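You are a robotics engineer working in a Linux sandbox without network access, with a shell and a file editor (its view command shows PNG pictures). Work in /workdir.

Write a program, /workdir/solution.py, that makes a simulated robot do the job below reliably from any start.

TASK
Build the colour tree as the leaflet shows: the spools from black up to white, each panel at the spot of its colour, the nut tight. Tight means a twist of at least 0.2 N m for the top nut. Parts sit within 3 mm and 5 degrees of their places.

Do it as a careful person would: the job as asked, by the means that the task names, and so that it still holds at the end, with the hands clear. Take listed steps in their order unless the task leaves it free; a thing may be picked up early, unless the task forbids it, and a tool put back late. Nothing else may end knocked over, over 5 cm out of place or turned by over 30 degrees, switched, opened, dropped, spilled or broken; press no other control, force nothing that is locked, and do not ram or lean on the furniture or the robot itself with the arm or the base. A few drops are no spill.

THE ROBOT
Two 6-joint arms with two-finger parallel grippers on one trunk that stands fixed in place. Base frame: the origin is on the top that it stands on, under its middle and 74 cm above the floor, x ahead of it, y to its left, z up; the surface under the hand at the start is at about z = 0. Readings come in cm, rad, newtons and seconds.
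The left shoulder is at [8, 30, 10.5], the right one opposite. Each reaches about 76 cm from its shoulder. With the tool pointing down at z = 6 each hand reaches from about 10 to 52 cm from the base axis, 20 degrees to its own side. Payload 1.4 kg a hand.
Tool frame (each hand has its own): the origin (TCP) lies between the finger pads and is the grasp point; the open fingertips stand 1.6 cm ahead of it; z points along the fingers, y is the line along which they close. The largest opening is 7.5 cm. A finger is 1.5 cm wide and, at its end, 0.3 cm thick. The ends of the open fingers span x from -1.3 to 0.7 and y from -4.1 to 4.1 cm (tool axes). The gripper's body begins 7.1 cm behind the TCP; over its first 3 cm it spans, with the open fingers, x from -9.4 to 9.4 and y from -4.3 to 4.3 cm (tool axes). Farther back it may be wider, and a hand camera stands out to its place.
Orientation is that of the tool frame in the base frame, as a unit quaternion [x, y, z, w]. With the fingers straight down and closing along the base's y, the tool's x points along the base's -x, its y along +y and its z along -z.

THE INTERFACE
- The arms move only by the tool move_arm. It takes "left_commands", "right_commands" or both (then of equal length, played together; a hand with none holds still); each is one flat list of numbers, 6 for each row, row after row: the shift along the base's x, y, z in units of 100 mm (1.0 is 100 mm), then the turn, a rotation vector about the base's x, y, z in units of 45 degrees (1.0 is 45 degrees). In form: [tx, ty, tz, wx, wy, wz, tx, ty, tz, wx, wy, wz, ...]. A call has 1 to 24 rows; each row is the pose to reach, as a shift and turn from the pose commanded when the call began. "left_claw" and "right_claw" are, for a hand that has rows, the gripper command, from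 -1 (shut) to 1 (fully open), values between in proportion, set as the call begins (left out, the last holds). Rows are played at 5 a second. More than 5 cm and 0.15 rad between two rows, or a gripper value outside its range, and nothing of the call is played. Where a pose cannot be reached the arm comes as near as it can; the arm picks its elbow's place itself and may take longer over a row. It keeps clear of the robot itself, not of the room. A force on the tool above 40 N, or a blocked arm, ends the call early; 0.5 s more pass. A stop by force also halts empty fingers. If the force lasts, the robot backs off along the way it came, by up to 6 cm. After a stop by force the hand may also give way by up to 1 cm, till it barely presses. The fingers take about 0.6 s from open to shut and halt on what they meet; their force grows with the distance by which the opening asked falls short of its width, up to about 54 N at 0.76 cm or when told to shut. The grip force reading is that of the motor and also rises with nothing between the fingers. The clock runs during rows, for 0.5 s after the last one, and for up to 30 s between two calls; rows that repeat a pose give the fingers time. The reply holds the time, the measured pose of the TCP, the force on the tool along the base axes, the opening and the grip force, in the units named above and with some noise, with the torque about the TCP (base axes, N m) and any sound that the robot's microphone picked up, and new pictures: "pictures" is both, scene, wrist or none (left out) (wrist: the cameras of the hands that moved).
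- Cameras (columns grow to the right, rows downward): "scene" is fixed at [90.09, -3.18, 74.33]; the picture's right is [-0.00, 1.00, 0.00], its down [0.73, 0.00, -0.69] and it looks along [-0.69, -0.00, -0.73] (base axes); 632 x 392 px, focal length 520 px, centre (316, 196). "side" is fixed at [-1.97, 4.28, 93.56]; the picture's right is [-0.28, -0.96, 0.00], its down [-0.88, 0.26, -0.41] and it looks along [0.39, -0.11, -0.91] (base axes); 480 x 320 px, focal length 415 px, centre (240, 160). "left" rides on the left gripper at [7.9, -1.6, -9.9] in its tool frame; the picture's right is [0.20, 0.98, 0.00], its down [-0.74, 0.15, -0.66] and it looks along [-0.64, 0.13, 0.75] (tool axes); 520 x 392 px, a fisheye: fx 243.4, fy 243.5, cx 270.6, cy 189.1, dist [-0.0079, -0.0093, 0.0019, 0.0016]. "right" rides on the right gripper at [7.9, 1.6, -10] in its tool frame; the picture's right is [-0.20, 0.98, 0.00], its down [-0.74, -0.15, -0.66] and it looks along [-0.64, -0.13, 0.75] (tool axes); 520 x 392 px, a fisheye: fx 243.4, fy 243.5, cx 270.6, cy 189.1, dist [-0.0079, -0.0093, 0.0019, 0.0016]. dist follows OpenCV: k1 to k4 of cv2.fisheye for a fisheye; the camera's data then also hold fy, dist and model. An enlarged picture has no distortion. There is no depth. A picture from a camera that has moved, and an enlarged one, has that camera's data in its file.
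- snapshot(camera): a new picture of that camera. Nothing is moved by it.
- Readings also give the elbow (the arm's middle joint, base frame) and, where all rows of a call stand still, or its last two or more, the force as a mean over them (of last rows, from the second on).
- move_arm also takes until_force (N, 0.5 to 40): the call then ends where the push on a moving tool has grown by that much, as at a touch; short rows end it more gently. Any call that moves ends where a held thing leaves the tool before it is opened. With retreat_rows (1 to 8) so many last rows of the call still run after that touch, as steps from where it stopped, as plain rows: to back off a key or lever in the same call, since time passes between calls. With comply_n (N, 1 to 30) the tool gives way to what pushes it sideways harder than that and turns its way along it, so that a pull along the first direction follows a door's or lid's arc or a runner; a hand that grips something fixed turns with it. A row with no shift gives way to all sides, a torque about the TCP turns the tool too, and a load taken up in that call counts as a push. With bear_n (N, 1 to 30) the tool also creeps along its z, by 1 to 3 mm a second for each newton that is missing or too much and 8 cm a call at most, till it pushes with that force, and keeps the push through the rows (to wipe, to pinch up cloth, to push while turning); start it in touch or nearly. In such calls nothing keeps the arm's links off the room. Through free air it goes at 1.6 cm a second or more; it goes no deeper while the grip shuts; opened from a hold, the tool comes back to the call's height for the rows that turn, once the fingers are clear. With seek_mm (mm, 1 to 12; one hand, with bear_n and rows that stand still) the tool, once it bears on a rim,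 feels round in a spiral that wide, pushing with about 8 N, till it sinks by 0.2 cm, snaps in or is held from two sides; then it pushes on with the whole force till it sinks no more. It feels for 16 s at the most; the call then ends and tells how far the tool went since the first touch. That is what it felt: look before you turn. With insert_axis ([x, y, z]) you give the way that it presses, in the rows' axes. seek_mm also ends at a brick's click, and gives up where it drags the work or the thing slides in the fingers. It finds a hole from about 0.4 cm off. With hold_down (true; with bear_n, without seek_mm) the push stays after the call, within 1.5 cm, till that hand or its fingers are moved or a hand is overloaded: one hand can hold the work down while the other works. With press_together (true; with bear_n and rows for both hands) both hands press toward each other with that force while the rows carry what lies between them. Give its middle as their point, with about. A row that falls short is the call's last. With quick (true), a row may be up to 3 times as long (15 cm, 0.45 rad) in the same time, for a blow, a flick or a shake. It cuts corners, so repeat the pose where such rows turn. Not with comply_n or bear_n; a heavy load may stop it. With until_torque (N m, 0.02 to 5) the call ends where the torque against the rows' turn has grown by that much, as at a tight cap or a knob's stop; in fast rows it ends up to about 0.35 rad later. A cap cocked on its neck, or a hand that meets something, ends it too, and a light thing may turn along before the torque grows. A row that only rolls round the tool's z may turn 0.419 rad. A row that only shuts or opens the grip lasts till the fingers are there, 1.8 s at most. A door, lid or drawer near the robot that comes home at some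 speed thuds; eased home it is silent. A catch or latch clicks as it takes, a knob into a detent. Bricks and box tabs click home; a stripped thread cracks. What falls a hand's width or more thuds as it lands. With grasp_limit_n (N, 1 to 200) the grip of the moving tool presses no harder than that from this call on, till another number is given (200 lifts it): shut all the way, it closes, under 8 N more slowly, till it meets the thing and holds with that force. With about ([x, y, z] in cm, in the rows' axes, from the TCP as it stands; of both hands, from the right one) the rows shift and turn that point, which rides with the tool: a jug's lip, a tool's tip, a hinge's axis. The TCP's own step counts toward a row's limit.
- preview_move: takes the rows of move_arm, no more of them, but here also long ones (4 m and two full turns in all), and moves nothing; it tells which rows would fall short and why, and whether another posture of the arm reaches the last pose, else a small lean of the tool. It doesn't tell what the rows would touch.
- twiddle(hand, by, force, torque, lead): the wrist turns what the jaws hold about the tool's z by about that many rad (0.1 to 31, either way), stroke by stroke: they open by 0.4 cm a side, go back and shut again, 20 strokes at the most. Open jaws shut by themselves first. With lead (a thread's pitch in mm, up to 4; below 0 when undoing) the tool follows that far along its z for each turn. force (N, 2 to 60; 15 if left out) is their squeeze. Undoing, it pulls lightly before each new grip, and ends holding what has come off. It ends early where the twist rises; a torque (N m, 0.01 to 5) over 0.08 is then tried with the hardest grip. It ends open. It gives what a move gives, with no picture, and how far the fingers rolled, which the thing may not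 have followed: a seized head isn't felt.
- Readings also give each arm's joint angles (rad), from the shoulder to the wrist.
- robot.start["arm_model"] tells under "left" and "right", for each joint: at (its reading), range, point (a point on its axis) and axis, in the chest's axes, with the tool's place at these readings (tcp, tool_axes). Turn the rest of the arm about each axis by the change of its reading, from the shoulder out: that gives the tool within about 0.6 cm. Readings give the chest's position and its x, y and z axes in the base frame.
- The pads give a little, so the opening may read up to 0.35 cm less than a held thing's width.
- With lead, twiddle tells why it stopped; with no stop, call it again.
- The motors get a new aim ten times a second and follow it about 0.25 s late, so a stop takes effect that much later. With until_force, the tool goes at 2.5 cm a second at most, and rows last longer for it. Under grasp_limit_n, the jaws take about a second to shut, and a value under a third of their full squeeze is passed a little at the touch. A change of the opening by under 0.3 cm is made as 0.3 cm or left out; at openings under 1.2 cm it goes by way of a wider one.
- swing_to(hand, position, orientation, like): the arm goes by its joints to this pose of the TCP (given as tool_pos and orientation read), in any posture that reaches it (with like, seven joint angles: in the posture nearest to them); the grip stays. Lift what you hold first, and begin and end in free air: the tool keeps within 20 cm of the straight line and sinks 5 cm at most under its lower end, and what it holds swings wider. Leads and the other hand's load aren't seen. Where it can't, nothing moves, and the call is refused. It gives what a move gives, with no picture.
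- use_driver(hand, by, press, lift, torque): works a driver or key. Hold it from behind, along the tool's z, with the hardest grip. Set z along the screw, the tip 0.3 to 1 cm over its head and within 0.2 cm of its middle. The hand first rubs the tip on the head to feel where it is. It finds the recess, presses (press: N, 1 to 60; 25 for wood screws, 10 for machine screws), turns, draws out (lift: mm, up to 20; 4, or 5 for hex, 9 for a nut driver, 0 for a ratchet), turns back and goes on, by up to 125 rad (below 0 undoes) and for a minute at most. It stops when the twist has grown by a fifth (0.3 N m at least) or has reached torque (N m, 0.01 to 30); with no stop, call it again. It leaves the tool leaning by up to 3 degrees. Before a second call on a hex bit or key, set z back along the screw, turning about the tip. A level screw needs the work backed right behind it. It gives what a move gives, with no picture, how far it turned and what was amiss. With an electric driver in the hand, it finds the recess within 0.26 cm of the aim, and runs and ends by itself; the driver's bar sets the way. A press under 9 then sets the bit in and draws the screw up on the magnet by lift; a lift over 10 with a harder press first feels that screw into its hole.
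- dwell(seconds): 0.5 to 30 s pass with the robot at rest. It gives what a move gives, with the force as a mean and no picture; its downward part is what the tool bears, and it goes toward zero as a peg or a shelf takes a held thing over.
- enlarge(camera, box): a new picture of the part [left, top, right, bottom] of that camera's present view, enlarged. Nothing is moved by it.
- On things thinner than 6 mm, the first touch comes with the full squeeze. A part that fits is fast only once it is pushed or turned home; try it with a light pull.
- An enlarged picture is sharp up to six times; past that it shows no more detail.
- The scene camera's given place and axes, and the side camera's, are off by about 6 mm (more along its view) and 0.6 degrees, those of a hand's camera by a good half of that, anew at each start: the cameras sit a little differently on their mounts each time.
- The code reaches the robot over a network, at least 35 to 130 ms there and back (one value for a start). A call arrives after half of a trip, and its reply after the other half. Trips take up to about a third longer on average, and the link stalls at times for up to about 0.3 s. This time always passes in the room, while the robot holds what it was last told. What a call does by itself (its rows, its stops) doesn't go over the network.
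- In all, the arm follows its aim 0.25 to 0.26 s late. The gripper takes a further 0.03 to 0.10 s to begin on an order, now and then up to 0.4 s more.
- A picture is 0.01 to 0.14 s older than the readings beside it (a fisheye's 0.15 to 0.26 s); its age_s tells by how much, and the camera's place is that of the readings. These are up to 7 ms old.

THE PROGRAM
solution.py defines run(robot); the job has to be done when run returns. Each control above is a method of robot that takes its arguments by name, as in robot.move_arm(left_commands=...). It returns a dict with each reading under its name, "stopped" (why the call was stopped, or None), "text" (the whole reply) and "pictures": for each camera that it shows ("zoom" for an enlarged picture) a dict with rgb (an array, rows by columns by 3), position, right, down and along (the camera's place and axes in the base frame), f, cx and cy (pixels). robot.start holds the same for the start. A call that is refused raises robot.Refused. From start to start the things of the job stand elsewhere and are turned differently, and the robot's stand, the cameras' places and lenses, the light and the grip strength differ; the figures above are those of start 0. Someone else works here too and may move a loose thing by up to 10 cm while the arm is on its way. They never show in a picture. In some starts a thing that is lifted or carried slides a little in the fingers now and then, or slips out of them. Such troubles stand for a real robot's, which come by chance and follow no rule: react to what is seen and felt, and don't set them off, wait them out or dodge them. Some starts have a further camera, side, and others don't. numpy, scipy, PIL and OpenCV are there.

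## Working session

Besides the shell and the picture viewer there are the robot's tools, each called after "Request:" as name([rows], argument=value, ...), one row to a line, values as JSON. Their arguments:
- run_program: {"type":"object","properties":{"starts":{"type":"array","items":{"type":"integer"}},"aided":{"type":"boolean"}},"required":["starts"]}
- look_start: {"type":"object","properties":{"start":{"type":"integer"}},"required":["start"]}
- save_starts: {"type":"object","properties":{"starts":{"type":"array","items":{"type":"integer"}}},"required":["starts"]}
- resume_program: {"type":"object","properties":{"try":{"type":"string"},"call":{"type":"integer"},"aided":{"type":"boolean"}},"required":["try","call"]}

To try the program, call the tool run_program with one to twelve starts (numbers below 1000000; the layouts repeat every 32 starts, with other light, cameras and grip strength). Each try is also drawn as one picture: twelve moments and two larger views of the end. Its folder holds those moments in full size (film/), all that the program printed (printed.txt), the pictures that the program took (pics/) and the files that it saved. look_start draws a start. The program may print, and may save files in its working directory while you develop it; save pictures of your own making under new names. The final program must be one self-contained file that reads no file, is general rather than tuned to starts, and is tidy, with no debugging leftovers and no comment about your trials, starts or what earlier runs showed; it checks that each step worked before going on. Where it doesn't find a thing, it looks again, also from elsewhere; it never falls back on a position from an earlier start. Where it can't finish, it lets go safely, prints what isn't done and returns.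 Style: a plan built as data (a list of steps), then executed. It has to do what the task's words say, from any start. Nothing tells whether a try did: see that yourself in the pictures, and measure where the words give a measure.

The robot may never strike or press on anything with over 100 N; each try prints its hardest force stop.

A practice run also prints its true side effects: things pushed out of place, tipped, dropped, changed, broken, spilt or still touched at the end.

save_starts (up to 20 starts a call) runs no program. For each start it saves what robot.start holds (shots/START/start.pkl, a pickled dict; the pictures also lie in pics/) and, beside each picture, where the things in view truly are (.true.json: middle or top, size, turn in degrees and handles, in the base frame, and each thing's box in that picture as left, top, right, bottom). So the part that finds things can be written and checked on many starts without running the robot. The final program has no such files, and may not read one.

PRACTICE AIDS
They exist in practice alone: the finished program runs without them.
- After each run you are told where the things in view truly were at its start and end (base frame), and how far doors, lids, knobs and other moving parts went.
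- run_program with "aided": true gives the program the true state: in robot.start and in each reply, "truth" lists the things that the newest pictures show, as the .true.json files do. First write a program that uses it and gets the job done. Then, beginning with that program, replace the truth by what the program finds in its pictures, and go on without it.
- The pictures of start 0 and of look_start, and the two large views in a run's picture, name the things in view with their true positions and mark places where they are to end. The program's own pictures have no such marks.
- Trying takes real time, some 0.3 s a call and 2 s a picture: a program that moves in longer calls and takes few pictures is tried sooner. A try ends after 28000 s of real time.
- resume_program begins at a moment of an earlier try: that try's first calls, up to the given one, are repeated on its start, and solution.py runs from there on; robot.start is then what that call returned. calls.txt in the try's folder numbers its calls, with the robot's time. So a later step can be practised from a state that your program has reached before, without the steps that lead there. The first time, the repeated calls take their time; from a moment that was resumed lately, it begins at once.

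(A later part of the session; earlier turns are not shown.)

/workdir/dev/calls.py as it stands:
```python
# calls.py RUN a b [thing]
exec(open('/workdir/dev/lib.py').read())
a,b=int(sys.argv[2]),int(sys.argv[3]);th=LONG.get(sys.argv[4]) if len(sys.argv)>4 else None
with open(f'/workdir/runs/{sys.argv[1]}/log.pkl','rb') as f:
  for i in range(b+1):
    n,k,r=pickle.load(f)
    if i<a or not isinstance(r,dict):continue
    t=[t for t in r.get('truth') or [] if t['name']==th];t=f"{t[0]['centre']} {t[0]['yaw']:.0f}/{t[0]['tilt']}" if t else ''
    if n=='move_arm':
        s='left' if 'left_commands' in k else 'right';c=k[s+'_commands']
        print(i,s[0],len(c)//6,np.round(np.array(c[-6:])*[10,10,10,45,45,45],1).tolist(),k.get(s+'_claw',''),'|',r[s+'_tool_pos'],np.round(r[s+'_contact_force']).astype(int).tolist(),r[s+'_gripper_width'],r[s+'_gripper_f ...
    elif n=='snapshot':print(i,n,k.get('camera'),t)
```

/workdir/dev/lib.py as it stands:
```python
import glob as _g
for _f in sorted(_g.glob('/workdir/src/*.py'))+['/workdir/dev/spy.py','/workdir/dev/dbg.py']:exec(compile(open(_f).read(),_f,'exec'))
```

View /tmp/a.png

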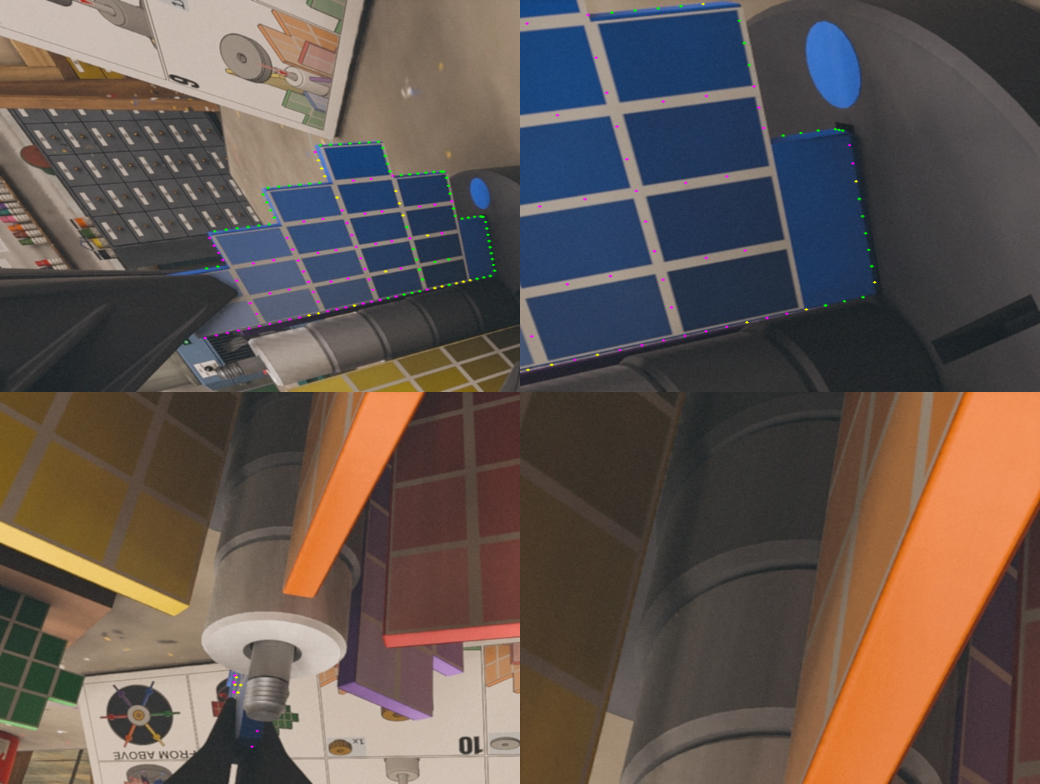

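```bash
cd /workdir && export OMP_NUM_THREADS=1 OPENBLAS_NUM_THREADS=1 && grep -l seek_mm dev/*.py; grep -h "seek" runs/0[01]*/printed.txt | cut -c1-250 | head -5; grep -n seek_mm dev/e*.py | cut -c1-220; awk '/> put the purple/,/> put the blue/' runs/035_start36/notes.txt | cut -c1-130 | grep -v " look ss" | head -36; awk '/> put the white/,/> put the yellow/' runs/035_start77/notes.txt | cut -c1-130 | head -12
```

```text
dev/e9.py
dev/spy.py
seek read [-0.48  0.21 -0.1 ] seen [-0.77 -0.02  0.07] [-2.9  3.4 -0.7] lead [0. 0. 0. 0. 0. 0.]
seek read [-0.71  0.13 -0.18] seen [ 0.05 -0.02 -0.  ] [-2.8  0.1 -0.1] lead [0. 0. 0. 0. 0. 0.]
seek read [-0.52 -0.   -0.  ] seen [-0.02  0.06 -0.  ] [ 0.6 -0.3 -0.5] lead [0. 0. 0. 0. 0. 0.]
seek read [-0.75 -0.02 -0.07] seen [0.04 0.03 0.  ] [-0.8  0.3 -0.8] lead [0. 0. 0. 0. 0. 0.]
seek read [-1.11  0.34  1.42] seen [-0.17  0.55  1.62] [ 0.9 -0.8  0.6] lead [0. 0. 0. 0. 0. 0.]
dev/e9.py:20:        st=arm.send([arm.aim]*2,bear_n=6,seek_mm=5,insert_axis=[0,0,-1])
[805] > put the purple panel in its slot
[812]  look l 0.62/286 [ 0.  -0.3  0.1] err[-0.06 -0.19 -0.13] tilt 2.1/2 yaw -0.2
[817]  loc l 0.69/198 [-0.1 -0.2  0.1] err[-0.17 -0.38  0.02] tilt 2.0/2 yaw -0.1
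[824]  empty True 0.91/36 cant 0.1
[828]  loc l 0.87/156 [-0.1  0.1  0. ] err[-0.25 -0.28  0.11] tilt 0.6/1 yaw 0.3
[832]  loc l 0.88/156 [0. 0. 0.] err[-0.26 -0.28  0.12] tilt 0.7/1 yaw 0.3
[837]  loc l 0.83/154 [-0.1  0.9 -1.2] err[-0.45 -0.27  0.14] tilt 31.6/32 yaw 0.2
[842]  loc r 0.51/118 [ 0.  -0.1 -0. ] err[-0.42 -0.41  0.03] tilt 31.5/32 yaw 0.0
[842] Trouble with "put the purple panel in its slot": the right arm cannot reach
[842] regain
[931] survey foot [-0.3 -0.4] -0.1 gre 0.1/1 blu 0.2/-1 dis 0.2 nut 0.2 base [[-0.7, -0.4], [-0.0, 0.0]] t 924
[937]  look rss 0.65/268 0.62/134 0.49/124 [ 0.6  0.5 -0.1] err[-0.28 -0.04  0.08] tilt 11.8/12 yaw -0.9
[943]  loc l 0.85/172 [ 0.1 -0.1 -0.1] err[-0.22 -0.16 -0.07] tilt 11.6/12 yaw -0.4
[947]  loc l 0.87/172 [-0.  0. -0.] err[-0.23 -0.17 -0.07] tilt 11.6/12 yaw -0.4
[953]  loc l 0.81/170 [ 0.  -0.  -0.1] err[-0.37 -0.29  0.04] tilt 102.7/103 yaw 0.4
[958]  loc r 0.51/186 [-0.   0.1 -0. ] err[-0.42 -0.21  0.01] tilt 102.6/103 yaw 0.5
[960] Trouble with "put the purple panel in its slot": something is in the way of the right hand
[960] regain
[1053] survey foot [-0.3 -0.4] -0.1 gre 0.2/0 blu 0.1/-1 dis 0.2 nut 0.3 base [[-0.8, -0.4], [0.0, -0.1]] t 1115
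[1059]  look rss 0.62/258 0.62/132 0.48/127 [1.  0.5 0.4] err[-0.35 -0.11  0.12] tilt 18.3/18 yaw -0.1
[1060] Trouble with "put the purple panel in its slot": the right arm was stopped in row 4 (right hand): the arm was blocked (fore
[1060] regain
[1149] survey foot [-0.3 -0.4] -0.1 gre 0.3/1 blu 0.1/-1 dis 0.2 nut 0.4 base [[-0.8, -0.4], [0.0, -0.1]] t 1278
[1155]  look rss 0.64/262 0.65/132 0.49/126 [1.  0.4 0.4] err[-0.3  -0.07  0.07] tilt 17.3/17 yaw -1.0
[1161]  loc l 0.87/176 [ 0.1  0.  -0.2] err[-0.18 -0.06 -0.09] tilt 17.1/17 yaw -0.7
[1165]  loc l 0.86/176 [ 0.  0. -0.] err[-0.18 -0.06 -0.09] tilt 17.1/17 yaw -0.6
[1170]  loc l 0.86/176 [-0.  0. -0.] err[-0.49 -0.28  0.14] tilt 36.8/37 yaw -0.7
[1175]  loc r 0.62/158 [ 0.1 -0.1 -0.1] err[-0.33 -0.37  0.06] tilt 36.8/37 yaw -0.3
[1186]  loc r 0.69/28 [-0.2  0.   0.1] err[-0.34 -0.24  0.05] tilt 37.3/37 yaw -0.0
[1189]  loc r 0.66/28 [0. 0. 0.] err[-0.31 -0.25  0.08] tilt 37.0/37 yaw -0.1
[1194]  loc r 0.78/28 [0.1 0.1 0. ] err[-0.36 -0.16  0.05] tilt 91.3/92 yaw 1.1
[1198]  loc l 0.73/202 [-0.1 -0.2 -0. ] err[-0.43 -0.33 -0.12] tilt 92.5/92 yaw -2.4
[1208]  loc l 0.78/158 [0.  0.1 0. ] err[-0.29 -0.21  0.02] tilt 91.6/91 yaw -0.8
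[1225]   w 0.38/30 4 [2.13 0.5  2.37] [ 0.4 -1.1  0.2] Fz 0
[1238]   w 0.46/389 3 [0.59 0.38 1.88] [-0.1 -1.4 -0.2] Fz 1
[1250]   w 0.50/391 3 [ 0.06 -0.16  1.79] [-0.4 -0.3  0.3] Fz 2
[277] > put the white spool on the rod
[282]  loc l 0.61/170 [0.1 0.1 0. ] err[0.18 0.04 0.03] tilt 0.3/0
[288]  loc l 0.63/154 [ 0.1  0.1 -0. ] err[0.22 0.09 0.01] tilt 0.4/0
[296]   w 0.61/255 2 [-0.16 -0.17 17.94] [0.7] Fz -2
[305]   w 0.59/274 2 [-0.05  0.25 16.72] [0.9] Fz 1
[313]   w 0.17/69 2 [ 0.33  0.32 16.72] [1.] Fz 2
[318]   w 0.56/274 1 [ 0.08 -0.04 16.68] [0.7] Fz 0
[323]   w 0.44/297 1 [-0.17 -0.51 16.4 ] [0.8] Fz 11
[333] watch failed 0.82/398 0.85/558 0.44/284 0.16/72
[333] Trouble with "put the white spool on the rod": the cameras do not see it where it should be
[333] regain
[414] survey foot [0.2 0. ] -0.3 red 0.4/1 ora 0.4/0 yel 0.4/1 gre 0.1/1 blu 0.7/1 pur 0.3/-0 dis 0.2 nut 0.4 base [[1.5, -0.7], [
```

```bash
cd /workdir && export OMP_NUM_THREADS=1 OPENBLAS_NUM_THREADS=1 && awk '/> put the disc/,0' runs/035_start70/notes.txt | cut -c1-130 | head -12; python3 dev/calls.py 035_start70 1180 1196 disc; python3 dev/calls.py 035_start70 1290 1298 disc; ls runs/035_start70/pics | grep -E "^(118[0-9]|129[0-9])" | head -20
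```

```text
[1173] > put the disc on the rod
[1185]  loc l 0.76/242 [ 0.1 -0.2  0.1] err[-0.37  0.54  0.08] tilt 0.3/0
[1188] Trouble with "put the disc on the rod": something is in the way of the left hand
[1188] regain
[1195] Trouble with "put the disc on the rod": the left arm was stopped in row 9 (left hand): the force on the tool passed its lim
[1195] regain
[1277] survey foot [-0.5  0.8] -0.5 dis 0.3 nut 0.6 base [[-2.0, 0.9], [0.9, 0.9]] t 1182
[1293]  loc r 0.75/230 [0.1 0.3 0.1] err[-0.32  0.92  0.08] tilt 0.1/0
[1297] Trouble with "put the disc on the rod": something is in the way of the right hand
[1297] regain
[1381] survey foot [-0.5  0.8] -0.5 dis 0.2 nut 0.5 base [[-2.0, 0.8], [0.9, 0.9]] t 1312
[1400]  loc r 0.50/230 [-0.1  0.   0.1] err[-0.55  0.76  0.06] tilt 0.3/0
1181 l 2 [0.0, 0.0, 0.0, 0.0, 0.0, 0.0] 1.0 | [27.67, 8.98, 14.2] [2, 2, 1] 7.49 0.0 [5.5, 12.8, 0.4] 105/0 
1182 l 24 [-23.3, 6.7, -7.7, 13.5, -85.3, -100.1]  | [4.02, 14.91, 7.25] [0, -1, 0] 7.49 0.0 [5.5, 12.8, 0.4] 105/0 
1183 l 9 [1.5, -0.4, 0.5, -8.4, -28.1, -34.0]  | [4.07, 14.91, 7.25] [1, -1, 0] 7.49 0.0 [5.5, 12.8, 0.4] 105/0 
1184 snapshot left [5.5, 12.8, 0.4] 105/0
1186 l 14 [-2.2, -3.9, 3.6, -23.9, -29.1, -33.6]  | [1.83, 11.16, 10.84] [-1, -1, 2] 7.49 0.0 [5.5, 12.8, 0.4] 105/0 
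1187 l 10 [4.7, 1.7, -3.6, 4.8, -21.8, -1.0]  | [6.53, 12.51, 7.26] [2, 0, 1] 7.49 0.1 [5.5, 12.8, 0.4] 105/0 
1188 l 6 [-0.9, 0.1, -0.7, 3.3, 26.5, 22.2]  | [6.01, 12.9, 6.53] [0, 0, 0] 7.49 0.0 [5.5, 12.8, 0.4] 105/0 
1189 l 2 [0.0, 0.0, 0.0, 0.0, 0.0, 0.0] 1.0 | [6.01, 12.88, 6.53] [0, 0, 0] 7.49 0.0 [5.5, 12.8, 0.4] 105/0 
1190 r 2 [0.0, 0.0, 0.0, 0.0, 0.0, 0.0] -0.11466666666666658 | [25.09, -40.03, 37.94] [0, -1, -3] 3.3 0.1 [5.5, 12.8, 0.4] 105/0 
1191 l 24 [17.4, 24.3, 27.3, -15.7, 0.9, 74.6]  | [21.72, 16.49, 19.59] [0, -1, -1] 7.49 0.0 [5.5, 12.8, 0.4] 105/0 
1192 l 3 [-1.4, 2.0, 1.6, 4.0, -1.0, 3.4]  | [21.54, 16.62, 19.73] [2, 0, 1] 7.49 0.0 [5.5, 12.8, 0.4] 105/0 
1193 snapshot side [5.5, 12.8, 0.4] 105/0
1195 l 24 [0.0, 0.0, 0.0, 0.0, 0.0, 0.0]  | [19.91, 1.79, 7.66] [0, 0, -1] 7.49 0.1 [5.5, 12.8, 0.4] 105/0 stopped in row 9 (left hand): the force on the tool passed its limit a
1196 l 2 [0.0, 0.0, 0.0, 0.0, 0.0, 0.0] 1.0 | [19.57, 1.99, 7.47] [0, 0, -2] 7.49 0.0 [5.5, 12.8, 0.4] 105/0 
1290 r 24 [-4.5, 47.4, -15.7, -42.9, 3.2, 153.3]  | [20.78, 7.25, 22.09] [-1, -2, -2] 7.49 0.0 [5.5, 12.8, 0.4] 105/0 
1291 r 11 [-14.5, 6.3, -13.9, -10.3, 7.0, 33.6]  | [6.1, 13.7, 8.23] [-1, -4, -1] 7.49 0.2 [5.5, 12.8, 0.4] 105/0 
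1292 snapshot right [5.5, 12.8, 0.4] 105/0
1294 r 4 [0.3, 0.2, -2.8, -0.1, -0.0, -0.0]  | [6.35, 13.66, 5.49] [-1, 1, 1] 7.49 0.0 [5.5, 12.8, 0.4] 105/0 
1295 r 2 [0.0, 0.2, -0.1, 0.8, 0.5, 0.6]  | [6.52, 13.89, 5.24] [0, 2, 2] 7.49 0.1 [5.5, 12.8, 0.4] 105/0 
1296 r 4 [-2.0, 0.4, -2.2, -0.1, 0.2, 0.1]  | [6.16, 14.12, 4.85] [0, 0, 1] 7.49 0.1 [5.5, 12.8, 0.4] 105/0 
1297 r 2 [0.9, -0.2, 0.9, -0.2, -0.7, -0.5]  | [6.83, 13.94, 5.46] [-1, 0, 0] 7.49 0.0 [5.5, 12.8, 0.4] 105/0 
1298 l 2 [0.0, 0.0, 0.0, 0.0, 0.0, 0.0] 1.0 | [22.88, 39.84, 34.94] [0, 0, 0] 7.49 0.1 [5.5, 12.8, 0.4] 105/0 
1180_right.json
1180_right.png
1181_zoom.json
1181_zoom.png
1182_zoom.json
1182_zoom.png
1183_zoom.json
1183_zoom.png
1184_left.json
1184_left.png
1185_zoom.json
1185_zoom.png
1186_zoom.json
1186_zoom.png
1187_zoom.json
1187_zoom.png
1189_right.json
1189_right.png
1290_zoom.json
1290_zoom.png
```

```bash
cd /workdir; ls; wc -l src/*.py dev/harn.py dev/spy.py; cat build.sh
```

```text
build.sh
dev
mont.py
pics
runs
shots
solution.py
src
start0
    18 src/a_head.py
   240 src/b_geom.py
   144 src/c_kin.py
   347 src/d_vision.py
   145 src/e_find.py
   375 src/f_arm.py
   180 src/g_grasp.py
   387 src/h_skills.py
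    94 src/i_survey.py
   141 src/j_plan.py
   116 dev/harn.py
    33 dev/spy.py
  2220 total
#!/bin/bash
# build.sh            -> final program
# build.sh dev/exp.py -> program + spy + experiment
cd /workdir
if [ -z "$1" ]; then cat src/*.py > solution.py; else cat src/*.py dev/spy.py "$@" > solution.py; fi
python3 -c "import ast;ast.parse(open('solution.py').read())"
```

```bash
cd /workdir; cat src/a_head.py src/b_geom.py src/c_kin.py
```

```text
"""Builds the colour tree: five spools, six panels, the top disc and the nut.

Lengths are in cm and poses are 4x4 matrices in the base frame. The heavy foot is the
reference: each hand finds its own true pose from pictures of it, and a part is steered
to its place by what the hand's camera sees of both.
"""
import collections
import contextlib
import functools
import itertools

import cv2
import numpy as np
from scipy.ndimage import maximum_filter, minimum_filter1d
from scipy.optimize import linear_sum_assignment
from scipy.spatial import ConvexHull
from scipy.spatial.transform import Rotation


# ---------------------------------------------------------------- geometry

X, Y, Z = np.eye(3)
DEG = np.pi / 180
norm = np.linalg.norm


def rx(a):
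    c, s = np.cos(a), np.sin(a)
    return np.array([[1, 0, 0], [0, c, -s], [0, s, c]])


def ry(a):
    c, s = np.cos(a), np.sin(a)
    return np.array([[c, 0, s], [0, 1, 0], [-s, 0, c]])


def rz(a):
    c, s = np.cos(a), np.sin(a)
    return np.array([[c, -s, 0], [s, c, 0], [0, 0, 1]])


def pose(p=(0, 0, 0), R=np.eye(3)):
    """A frame at p with the axes R, or a stack of such frames."""
    T = np.zeros(np.broadcast_shapes(np.shape(p)[:-1], np.shape(R)[:-2]) + (4, 4))
    T[..., :3, :3], T[..., :3, 3], T[..., 3, 3] = R, p, 1
    return T


def inv(T):
    return pose(-T[:3, :3].T @ T[:3, 3], T[:3, :3].T)


def at(T, points):
    """The points, given in the frame T; for a stack of frames, a stack of results."""
    origin = T[..., None, :3, 3] if T.ndim > 2 else T[:3, 3]
    return np.asarray(points, float) @ T[..., :3, :3].swapaxes(-1, -2) + origin


def unit(v):
    return v / (norm(v, axis=-1, keepdims=True) + 1e-12)


def wrap(a):
    return (a + np.pi) % (2 * np.pi) - np.pi


def heading(v):
    return np.arctan2(v[1], v[0])


def turn(w):
    return cv2.Rodrigues(np.asarray(w, float))[0]


def rotvec(R):
    return Rotation.from_matrix(R).as_rotvec()


def lean(T):
    return np.arccos(np.clip(T[2, 2], -1, 1))


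def shifted(T, d):
    return pose(d) @ T


def nudged(T, d):
    """T turned about its own origin by d[:3] and shifted by d[3:]."""
    return pose(T[:3, 3] + d[3:], turn(d[:3]) @ T[:3, :3])


def gap(A, B):
    """The nudge that takes B to A."""
    return np.r_[rotvec(A[:3, :3] @ B[:3, :3].T), A[:3, 3] - B[:3, 3]]


def between(A, B, shift, angle):
    """Evenly spaced poses after A and up to B, no farther apart than given."""
    way = gap(B, A)
    count = int(max(norm(way[3:]) / shift, norm(way[:3]) / angle)) + 1
    return np.array([nudged(A, way * k / count) for k in range(1, count + 1)])


def swung(T, w, centre):
    R = turn(w)
    return pose(centre - R @ centre, R) @ T


def doubt(T, shift=0.0, tilt=0.0, pivot=None, axes=np.eye(3)):
    """Covariance of a nudge of T: shifts along the axes, and turns about them at pivot."""
    arm = T[:3, 3] - (T[:3, 3] if pivot is None else pivot)
    turns = (axes * tilt).T
    rows = np.r_[np.c_[turns, np.cross(turns, arm)], np.c_[np.zeros((3, 3)), (axes * shift).T]]
    return rows.T @ rows + 1e-10 * np.eye(6)


def carried(cov, A, B):
    """The doubt about B that comes of a doubt about A, if the two move as one."""
    M = np.eye(6)
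    M[3:, :3] = np.cross(np.eye(3), B[:3, 3] - A[:3, 3]).T
    return M @ cov @ M.T


BEVELS = unit(np.array([d for d in itertools.product((-1, 0, 1), repeat=3) if 0 < np.abs(d).sum() < 3]))


class Solid:
    """A convex body, given by its corners."""

    def __init__(self, corners, planes=None):
        self.corners = np.array(corners, float)
        if planes is None:
            normals = np.unique(np.r_[ConvexHull(self.corners).equations[:, :3], BEVELS].round(4), axis=0)
            planes = np.c_[normals, -(self.corners @ normals.T).max(0)]
        self.planes = planes
        self.centre = self.corners.mean(0)
        self.radius = norm(self.corners - self.centre, axis=1).max()

    def moved(self, T):
        return Solid(at(T, self.corners), self.planes @ inv(T))

    def distance(self, points):
        return (self.planes[:, :3] @ points.T + self.planes[:, 3:]).max(0)

    def hides(self, points, eye):
        rate = self.planes[:, :3] @ (eye - points).T
        rate[np.abs(rate) < 1e-9] = 1e-9
        t = -(self.planes[:, :3] @ points.T + self.planes[:, 3:]) / rate
        return np.where(rate < 0, t, 0).max(0).clip(0) < np.where(rate > 0, t, 1).min(0).clip(None, 1)


def box(low, high):
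    return Solid(list(itertools.product(*zip(low, high))))


def drum(radius, z0, z1, x=0.0, y=0.0):
    return Solid([(x + radius * np.cos(a), y + radius * np.sin(a), z)
                  for a in np.arange(16) * np.pi / 8 for z in (z0, z1)])


def moved(solids, T):
    return [solid.moved(T) for solid in solids]


def hidden(points, eye, solids, slack=0.12):
    """Which of the points lie behind any of the solids."""
    ends = points + unit(eye - points) * slack
    middle = ends.mean(0)
    spread = norm(ends - middle, axis=1).max()
    out = np.zeros(len(points), bool)
    for solid in solids:
        share = np.clip((solid.centre - eye) @ (middle - eye) / norm(middle - eye) ** 2, 0, 1)
        between = norm(eye + share * (middle - eye) - solid.centre) < solid.radius + spread
        if between and solid.distance(eye[None])[0] > 1.5:
            out |= solid.hides(ends, eye)
    return out


def clearance(points, radii, solids, enough=4.0):
    """For each set of balls (..., n, 3), its least distance from the solids."""
    flat = points.reshape(-1, 3)
    radii = np.broadcast_to(radii, points.shape[:-1]).ravel()
    least = np.full(len(flat), enough)
    low, high = flat.min(0), flat.max(0)
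    for solid in solids:
        reach = solid.radius + enough
        if norm(solid.centre - solid.centre.clip(low, high)) < reach + radii.max():
            d = flat - solid.centre
            near = np.flatnonzero(np.einsum('ij,ij->i', d, d) < (reach + radii) ** 2)
            least[near] = np.minimum(least[near], solid.distance(flat[near]) - radii[near])
    return least.reshape(points.shape[:-1]).min(-1)


# ---------------------------------------------------------------- the parts

COLOURS = ('red', 'orange', 'yellow', 'green', 'blue', 'purple')
# Each colour's hue, how far that may vary, and the least strength that it has on a panel.
TINT = dict(red=(6, 13, 0.38), orange=(22, 12, 0.53), yellow=(43, 14, 0.48),
            green=(122, 40, 0.24), blue=(218, 30, 0.3), purple=(285, 42, 0.16))
CELLS = dict(red=(3, 5, 5, 3, 2), orange=(3, 3, 5, 5, 3), yellow=(3, 3, 3, 4, 5),
             green=(3, 4, 5, 4, 2), blue=(4, 5, 4, 3, 2), purple=(5, 4, 3, 3, 2))
CELL_W, CELL_H, TAB_W, TAB_H, THICK = 1.5, 2.4, 3.5, 1.5, 0.5
SPOOLS = ('black', 'dark grey', 'middle grey', 'light grey', 'white')
RADIUS = dict(zip(SPOOLS, (1.9, 1.775, 1.65, 1.525, 1.4)), disc=2.8, nut=1.4)
HEIGHT = dict(dict.fromkeys(SPOOLS, 2.4), disc=0.8, nut=1.7)
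# The outline (radius, height) of each turned part, from the mouth of its bore below to that above.
PROFILE = {name: [(0.57, 0), (r - 0.1, 0), (r, 0.1), (r, h - 0.1), (r - 0.1, h), (0.57, h)]
           for name, r, h in zip(RADIUS, RADIUS.values(), HEIGHT.values())}
COLLAR_R, COLLAR_H = 0.8, 0.6
PROFILE['nut'] = [(0.48, 0), (COLLAR_R, 0), (COLLAR_R, COLLAR_H), (1.33, COLLAR_H), (1.4, 0.67), (1.4, 1.63),
                  (1.33, 1.7), (0.48, 1.7)]
FOOT_R, FOOT_H, SPOT_AT, SPOT_R = 8.0, 2.6, 6.83, 0.8
SLOT_AT, SLOT_L, SLOT_W, SLOT_FLOOR = 3.91, 3.6, 0.56, 1.08
ROD_R, ROD_TOP = 0.4, 16.3
SEAT = dict(zip(HEIGHT, itertools.accumulate(HEIGHT.values(), initial=FOOT_H)))


def panel_boxes(colour):
    """A panel as boxes (low, high). Origin: middle of the tab's end; x outward, z up."""
    x0, y = -TAB_W / 2, THICK / 2
    boxes = [((x0, -y, 0), (-x0, y, TAB_H))]
    row = 0
    for cells, run in itertools.groupby(CELLS[colour]):
        top = row + len(list(run))
        boxes.append(((x0, -y, TAB_H + row * CELL_H), (x0 + cells * CELL_W, y, TAB_H + top * CELL_H)))
        row = top
    return np.array(boxes)


def panel_outline(colour):
    """The corners (x, z) of a panel, anticlockwise."""
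    corners = [(-TAB_W / 2, 0)]
    for low, high in panel_boxes(colour):
        corners += [(high[0], low[2]), (high[0], high[2])]
    return np.array(corners + [(-TAB_W / 2, corners[-1][1])])


def slot_pose(foot, colour):
    R = rz(COLOURS.index(colour) * np.pi / 3)
    return foot @ pose(R @ [SLOT_AT, 0, SLOT_FLOOR], R)


SHAPE = {name: [drum(RADIUS[name], 0, HEIGHT[name])] for name in RADIUS}
SHAPE.update({colour: [box(*b) for b in panel_boxes(colour)] for colour in COLOURS})
SHAPE['nut'] = [drum(COLLAR_R, 0, COLLAR_H), drum(RADIUS['nut'], COLLAR_H, HEIGHT['nut'])]
SHAPE['foot'] = [drum(FOOT_R, 0, FOOT_H), drum(ROD_R, FOOT_H, ROD_TOP)]
STAND_FLOOR = 0.6
STAND = [box((-4, -3.1, -STAND_FLOOR), (5.5, 3.1, 1.6))]


def corners(name, T):
    return at(T, np.concatenate([solid.corners for solid in SHAPE[name]]))


def resting_doubt(name, T, shift):
    if name in COLOURS:
        return doubt(T, [shift, shift, 0.1], np.radians([3, 1, 7]), axes=T[:3, :3])
    return doubt(T, [shift, shift, 0.03], 0.1 * DEG)


# ---------------------------------------------------------------- the robot's shape and reach

BASES = dict(left=(6, 30, 10.5), right=(6, -30, 10.5))
UPPER_ARM, FOREARM, FOREARM_BEND, WRIST_LINK = 26.4, 25.225, 0.2402, 7.4
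WRIST = np.array([-4.4, 0, -16.63])
LINKS = ((0, 0, 0), (2, 0, 0), (0, 0, UPPER_ARM), ry(-FOREARM_BEND) @ Z * FOREARM, (0, 0, WRIST_LINK), (0, 0, 0))
AXES = (2, 1, 1, 1, 0, 2)
LOW = np.array([-2.58, -1.535, 0.035, -1.535, -1.535, -2.059])
HIGH = np.array([2.58, 2.059, 3.054, 1.535, 1.535, 2.059])
LEVERS = np.array([40, 45, 38, 28, 22, 14])
FULL_OPENING, FINGERTIP = 7.5, 1.6
# Cuts through a finger in the tool frame: z, least x, greatest x, thickness.
FINGER = np.array([(-6.5, -10, 0.8, 4), (-5.3, -9, 0.8, 3.2), (-4, -6, 0.8, 2.2), (-2, -4, 0.8, 1.2),
                   (0, -2.2, 0.75, 0.6), (FINGERTIP, -0.8, 0.7, 0.3)])


def chain(base, q):
    """The frames of the six links and of the tool, for one posture or a stack of them."""
    q = np.asarray(q, float)
    frames = [base]
    for joint, (axis, link) in enumerate(zip(AXES, LINKS)):
        a, b = (axis + 1) % 3, (axis + 2) % 3
        T = np.tile(pose(link), q.shape[:-1] + (1, 1))
        T[..., a, a] = T[..., b, b] = np.cos(q[..., joint])
        T[..., b, a] = np.sin(q[..., joint])
        T[..., a, b] = -T[..., b, a]
        frames.append(frames[-1] @ T)
    return frames[1:] + [frames[-1] @ pose(-WRIST)]


def posture(base, T):
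    """The joint angles for a tool pose, or a stack of them; too far a pose gets a straight elbow."""
    T = inv(base) @ T
    R, w = T[..., :3, :3], T[..., :3, :3] @ WRIST + T[..., :3, 3]
    yaw = np.arctan2(w[..., 1], w[..., 0])
    c, s = np.cos(yaw)[..., None], np.sin(yaw)[..., None]
    ahead, beside = c * R[..., 0, :] + s * R[..., 1, :], c * R[..., 1, :] - s * R[..., 0, :]
    pitch = np.arctan2(ahead[..., 2], R[..., 2, 2])
    r = np.hypot(w[..., 0], w[..., 1]) - LINKS[1][0] - WRIST_LINK * np.sin(pitch)
    z = w[..., 2] - WRIST_LINK * np.cos(pitch)
    elbow = np.arccos(np.clip((r * r + z * z - UPPER_ARM ** 2 - FOREARM ** 2) / (2 * UPPER_ARM * FOREARM), -1, 1))
    shoulder = np.arctan2(r, z) - np.arctan2(FOREARM * np.sin(elbow), UPPER_ARM + FOREARM * np.cos(elbow))
    elbow = elbow + FOREARM_BEND
    return np.stack([yaw, shoulder, elbow, wrap(pitch - shoulder - elbow),
                     -np.arcsin(beside[..., 2].clip(-1, 1)), np.arctan2(beside[..., 0], beside[..., 1])], -1)


def beads(a, b, radius):
    """Balls (x, y, z, radius) that fill the rod from a to b."""
    n = int(norm(np.subtract(b, a)) / (1.3 * radius)) + 2
    return np.c_[np.linspace(a, b, n), np.full(n, radius)]


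@functools.lru_cache
def hand_balls(opening, camera_y):
    balls = [beads((-4.4, 0, -11), (-4.4, 0, -18), 3.2), beads((0, 0, -12), (6.5, camera_y, -11.5), 1.1),
             [(8.3, camera_y, -10.5, 2.0)]]
    balls += [beads((x, -4.2, -7.3), (x, 4.2, -7.3), 1.7) for x in (-8.2, -5.6, -3, -0.6)]
    for z in (1.3, 0.7, 0, -0.8, -1.6, -2.5, -3.6, -5.1):
        x0, x1, thick = (np.interp(z, FINGER[:, 0], FINGER[:, k]) for k in (1, 2, 3))
        r = max(0.3, thick / 2)
        for y in np.array([-0.5, 0.5]) * (opening + thick):
            balls.append(beads((x0 + r, y, z), (x1 - r, y, z), r))
    return np.concatenate(balls)


@functools.lru_cache
def hand_solids(opening, camera_y):
    solids = [Solid([(x, side * (opening / 2 + y), z) for z, x0, x1, thick in cuts
                     for x in (x0, x1) for y in (0, thick)])
              for side in (-1, 1) for cuts in (FINGER[:3], FINGER[2:])]
    return solids + [box((-9.5, -5.5, -8.6), (0.8, 5.5, -6)), drum(3, -20, -8.6, x=-4.4),
                     box((-1.5, -1.6, -13.2), (6, 1.6, -10.8))]


@functools.lru_cache
def load_balls(name):
    if name in COLOURS:
        r = THICK / 2
        return np.concatenate([beads((x, 0, low[2] + r), (x, 0, high[2] - r), 0.6) * [1, 1, 1, r / 0.6]
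                               for low, high in panel_boxes(name) for x in np.linspace(low[0] + r, high[0] - r, 7)])
    rim = [(RADIUS[name] - 0.5) * rz(a) @ X for a in np.arange(12) * np.pi / 6] + [0 * X]
    return np.concatenate([beads(p + 0.4 * Z, p + (HEIGHT[name] - 0.4) * Z, 0.55) for p in rim])


CAMERA_BOX = box((-1.7, -1.7, -3), (1.7, 1.7, -0.2))
# The links as rods: frame, one end, other end, radius.
RODS = ((1, (0, 0, 13), (0, 0, UPPER_ARM), 4.5), (2, (-4, 0, 3), LINKS[3], 4.2), (3, (0, 0, 0), (-4, 0, 2), 3.8),
        (3, (-7.3, 0, WRIST_LINK), (0, 0, WRIST_LINK), 3.6))
LINK_BALLS = [(frame, beads(a, b, r)) for frame, a, b, r in RODS]
LINK_SOLIDS = [(frame, Solid([np.add(end, r * d) for end in (a, b) for d in BEVELS])) for frame, a, b, r in RODS]
TABLE = box((-60, -120, -10), (120, 120, 0))
# The space that the arms stay out of while they do not know what stands on the table: all but that at their feet.
UNKNOWN = [box((24, -90, 0), (70, 90, 16)), *(box((0, y, 0), (24, y1, 16)) for y, y1 in ((-90, -48), (-12, 12), (48, 90))),
           box((0, -90, 0), (24, 90, 5))]
# The mast and the arms' feet.
FIXTURES = [drum(4.8, 0, 7), drum(2.6, 7, 90), *(drum(5, 0, z + 3, x, y) for x, y, z in BASES.values())]
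# About where the robot's controller, going by its readings, does not let an arm go.
KEEP_OUT = [drum(9, 0, 14, -3), *(drum(8.5, 0, 14, 3.6, y) for _, y, _ in BASES.values())]


def leaflet_zone(left, right):
    """The space beyond the work in which the leaflet leans back."""
    return Solid([(x, y, z) for x, z in ((50, 0), (57, 28), (90, 28), (90, 0)) for y in (left, right)])


def plan_path(start, goal, free, low, high, rounds=400):
    """Postures from start to goal whose straight links are all free, or None."""
    rng = np.random.default_rng(1)

    def link(a, b):
        n = int(np.abs((b - a) * LEVERS).sum() / 1.5) + 2
        return all(free(np.linspace(a, b, k)[1:]).all() for k in (min(n, 6), n))

    def branch(tree, index):
        return [] if index is None else branch(tree, tree[index][1]) + [tree[index][0]]

    def nearest(tree, q):
        return int(np.argmin([norm((node - q) * LEVERS) for node, _ in tree]))

    if link(start, goal):
        return [start, goal]
    trees = [(start, None)], [(goal, None)]
    for round_ in range(rounds):
        own, other = trees if round_ % 2 else trees[::-1]
        raised = own[0][0] - np.array([0, 1, rng.uniform(-1, 1), 0, 0, 0]) * rng.uniform(0.1, 0.7)
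        wish = np.clip(raised if round_ < 30 else rng.uniform(low, high), low, high)
        i = 0 if round_ < 30 else nearest(own, wish)
        way = wish - own[i][0]
        new = own[i][0] + way * min(1, rng.uniform(5, 40) / norm(way * LEVERS + 1e-9))
        if link(own[i][0], new):
            own.append((new, i))
            j = nearest(other, new)
            if link(new, other[j][0]):
                path = branch(own, len(own) - 1) + branch(other, j)[::-1]
                path = path if own is trees[0] else path[::-1]
                short = [0]
                while short[-1] < len(path) - 1:
                    i = short[-1]
                    short.append(next((k for k in range(len(path) - 1, i + 1, -1) if link(path[i], path[k])), i + 1))
                return [path[k] for k in short]
    return None
```

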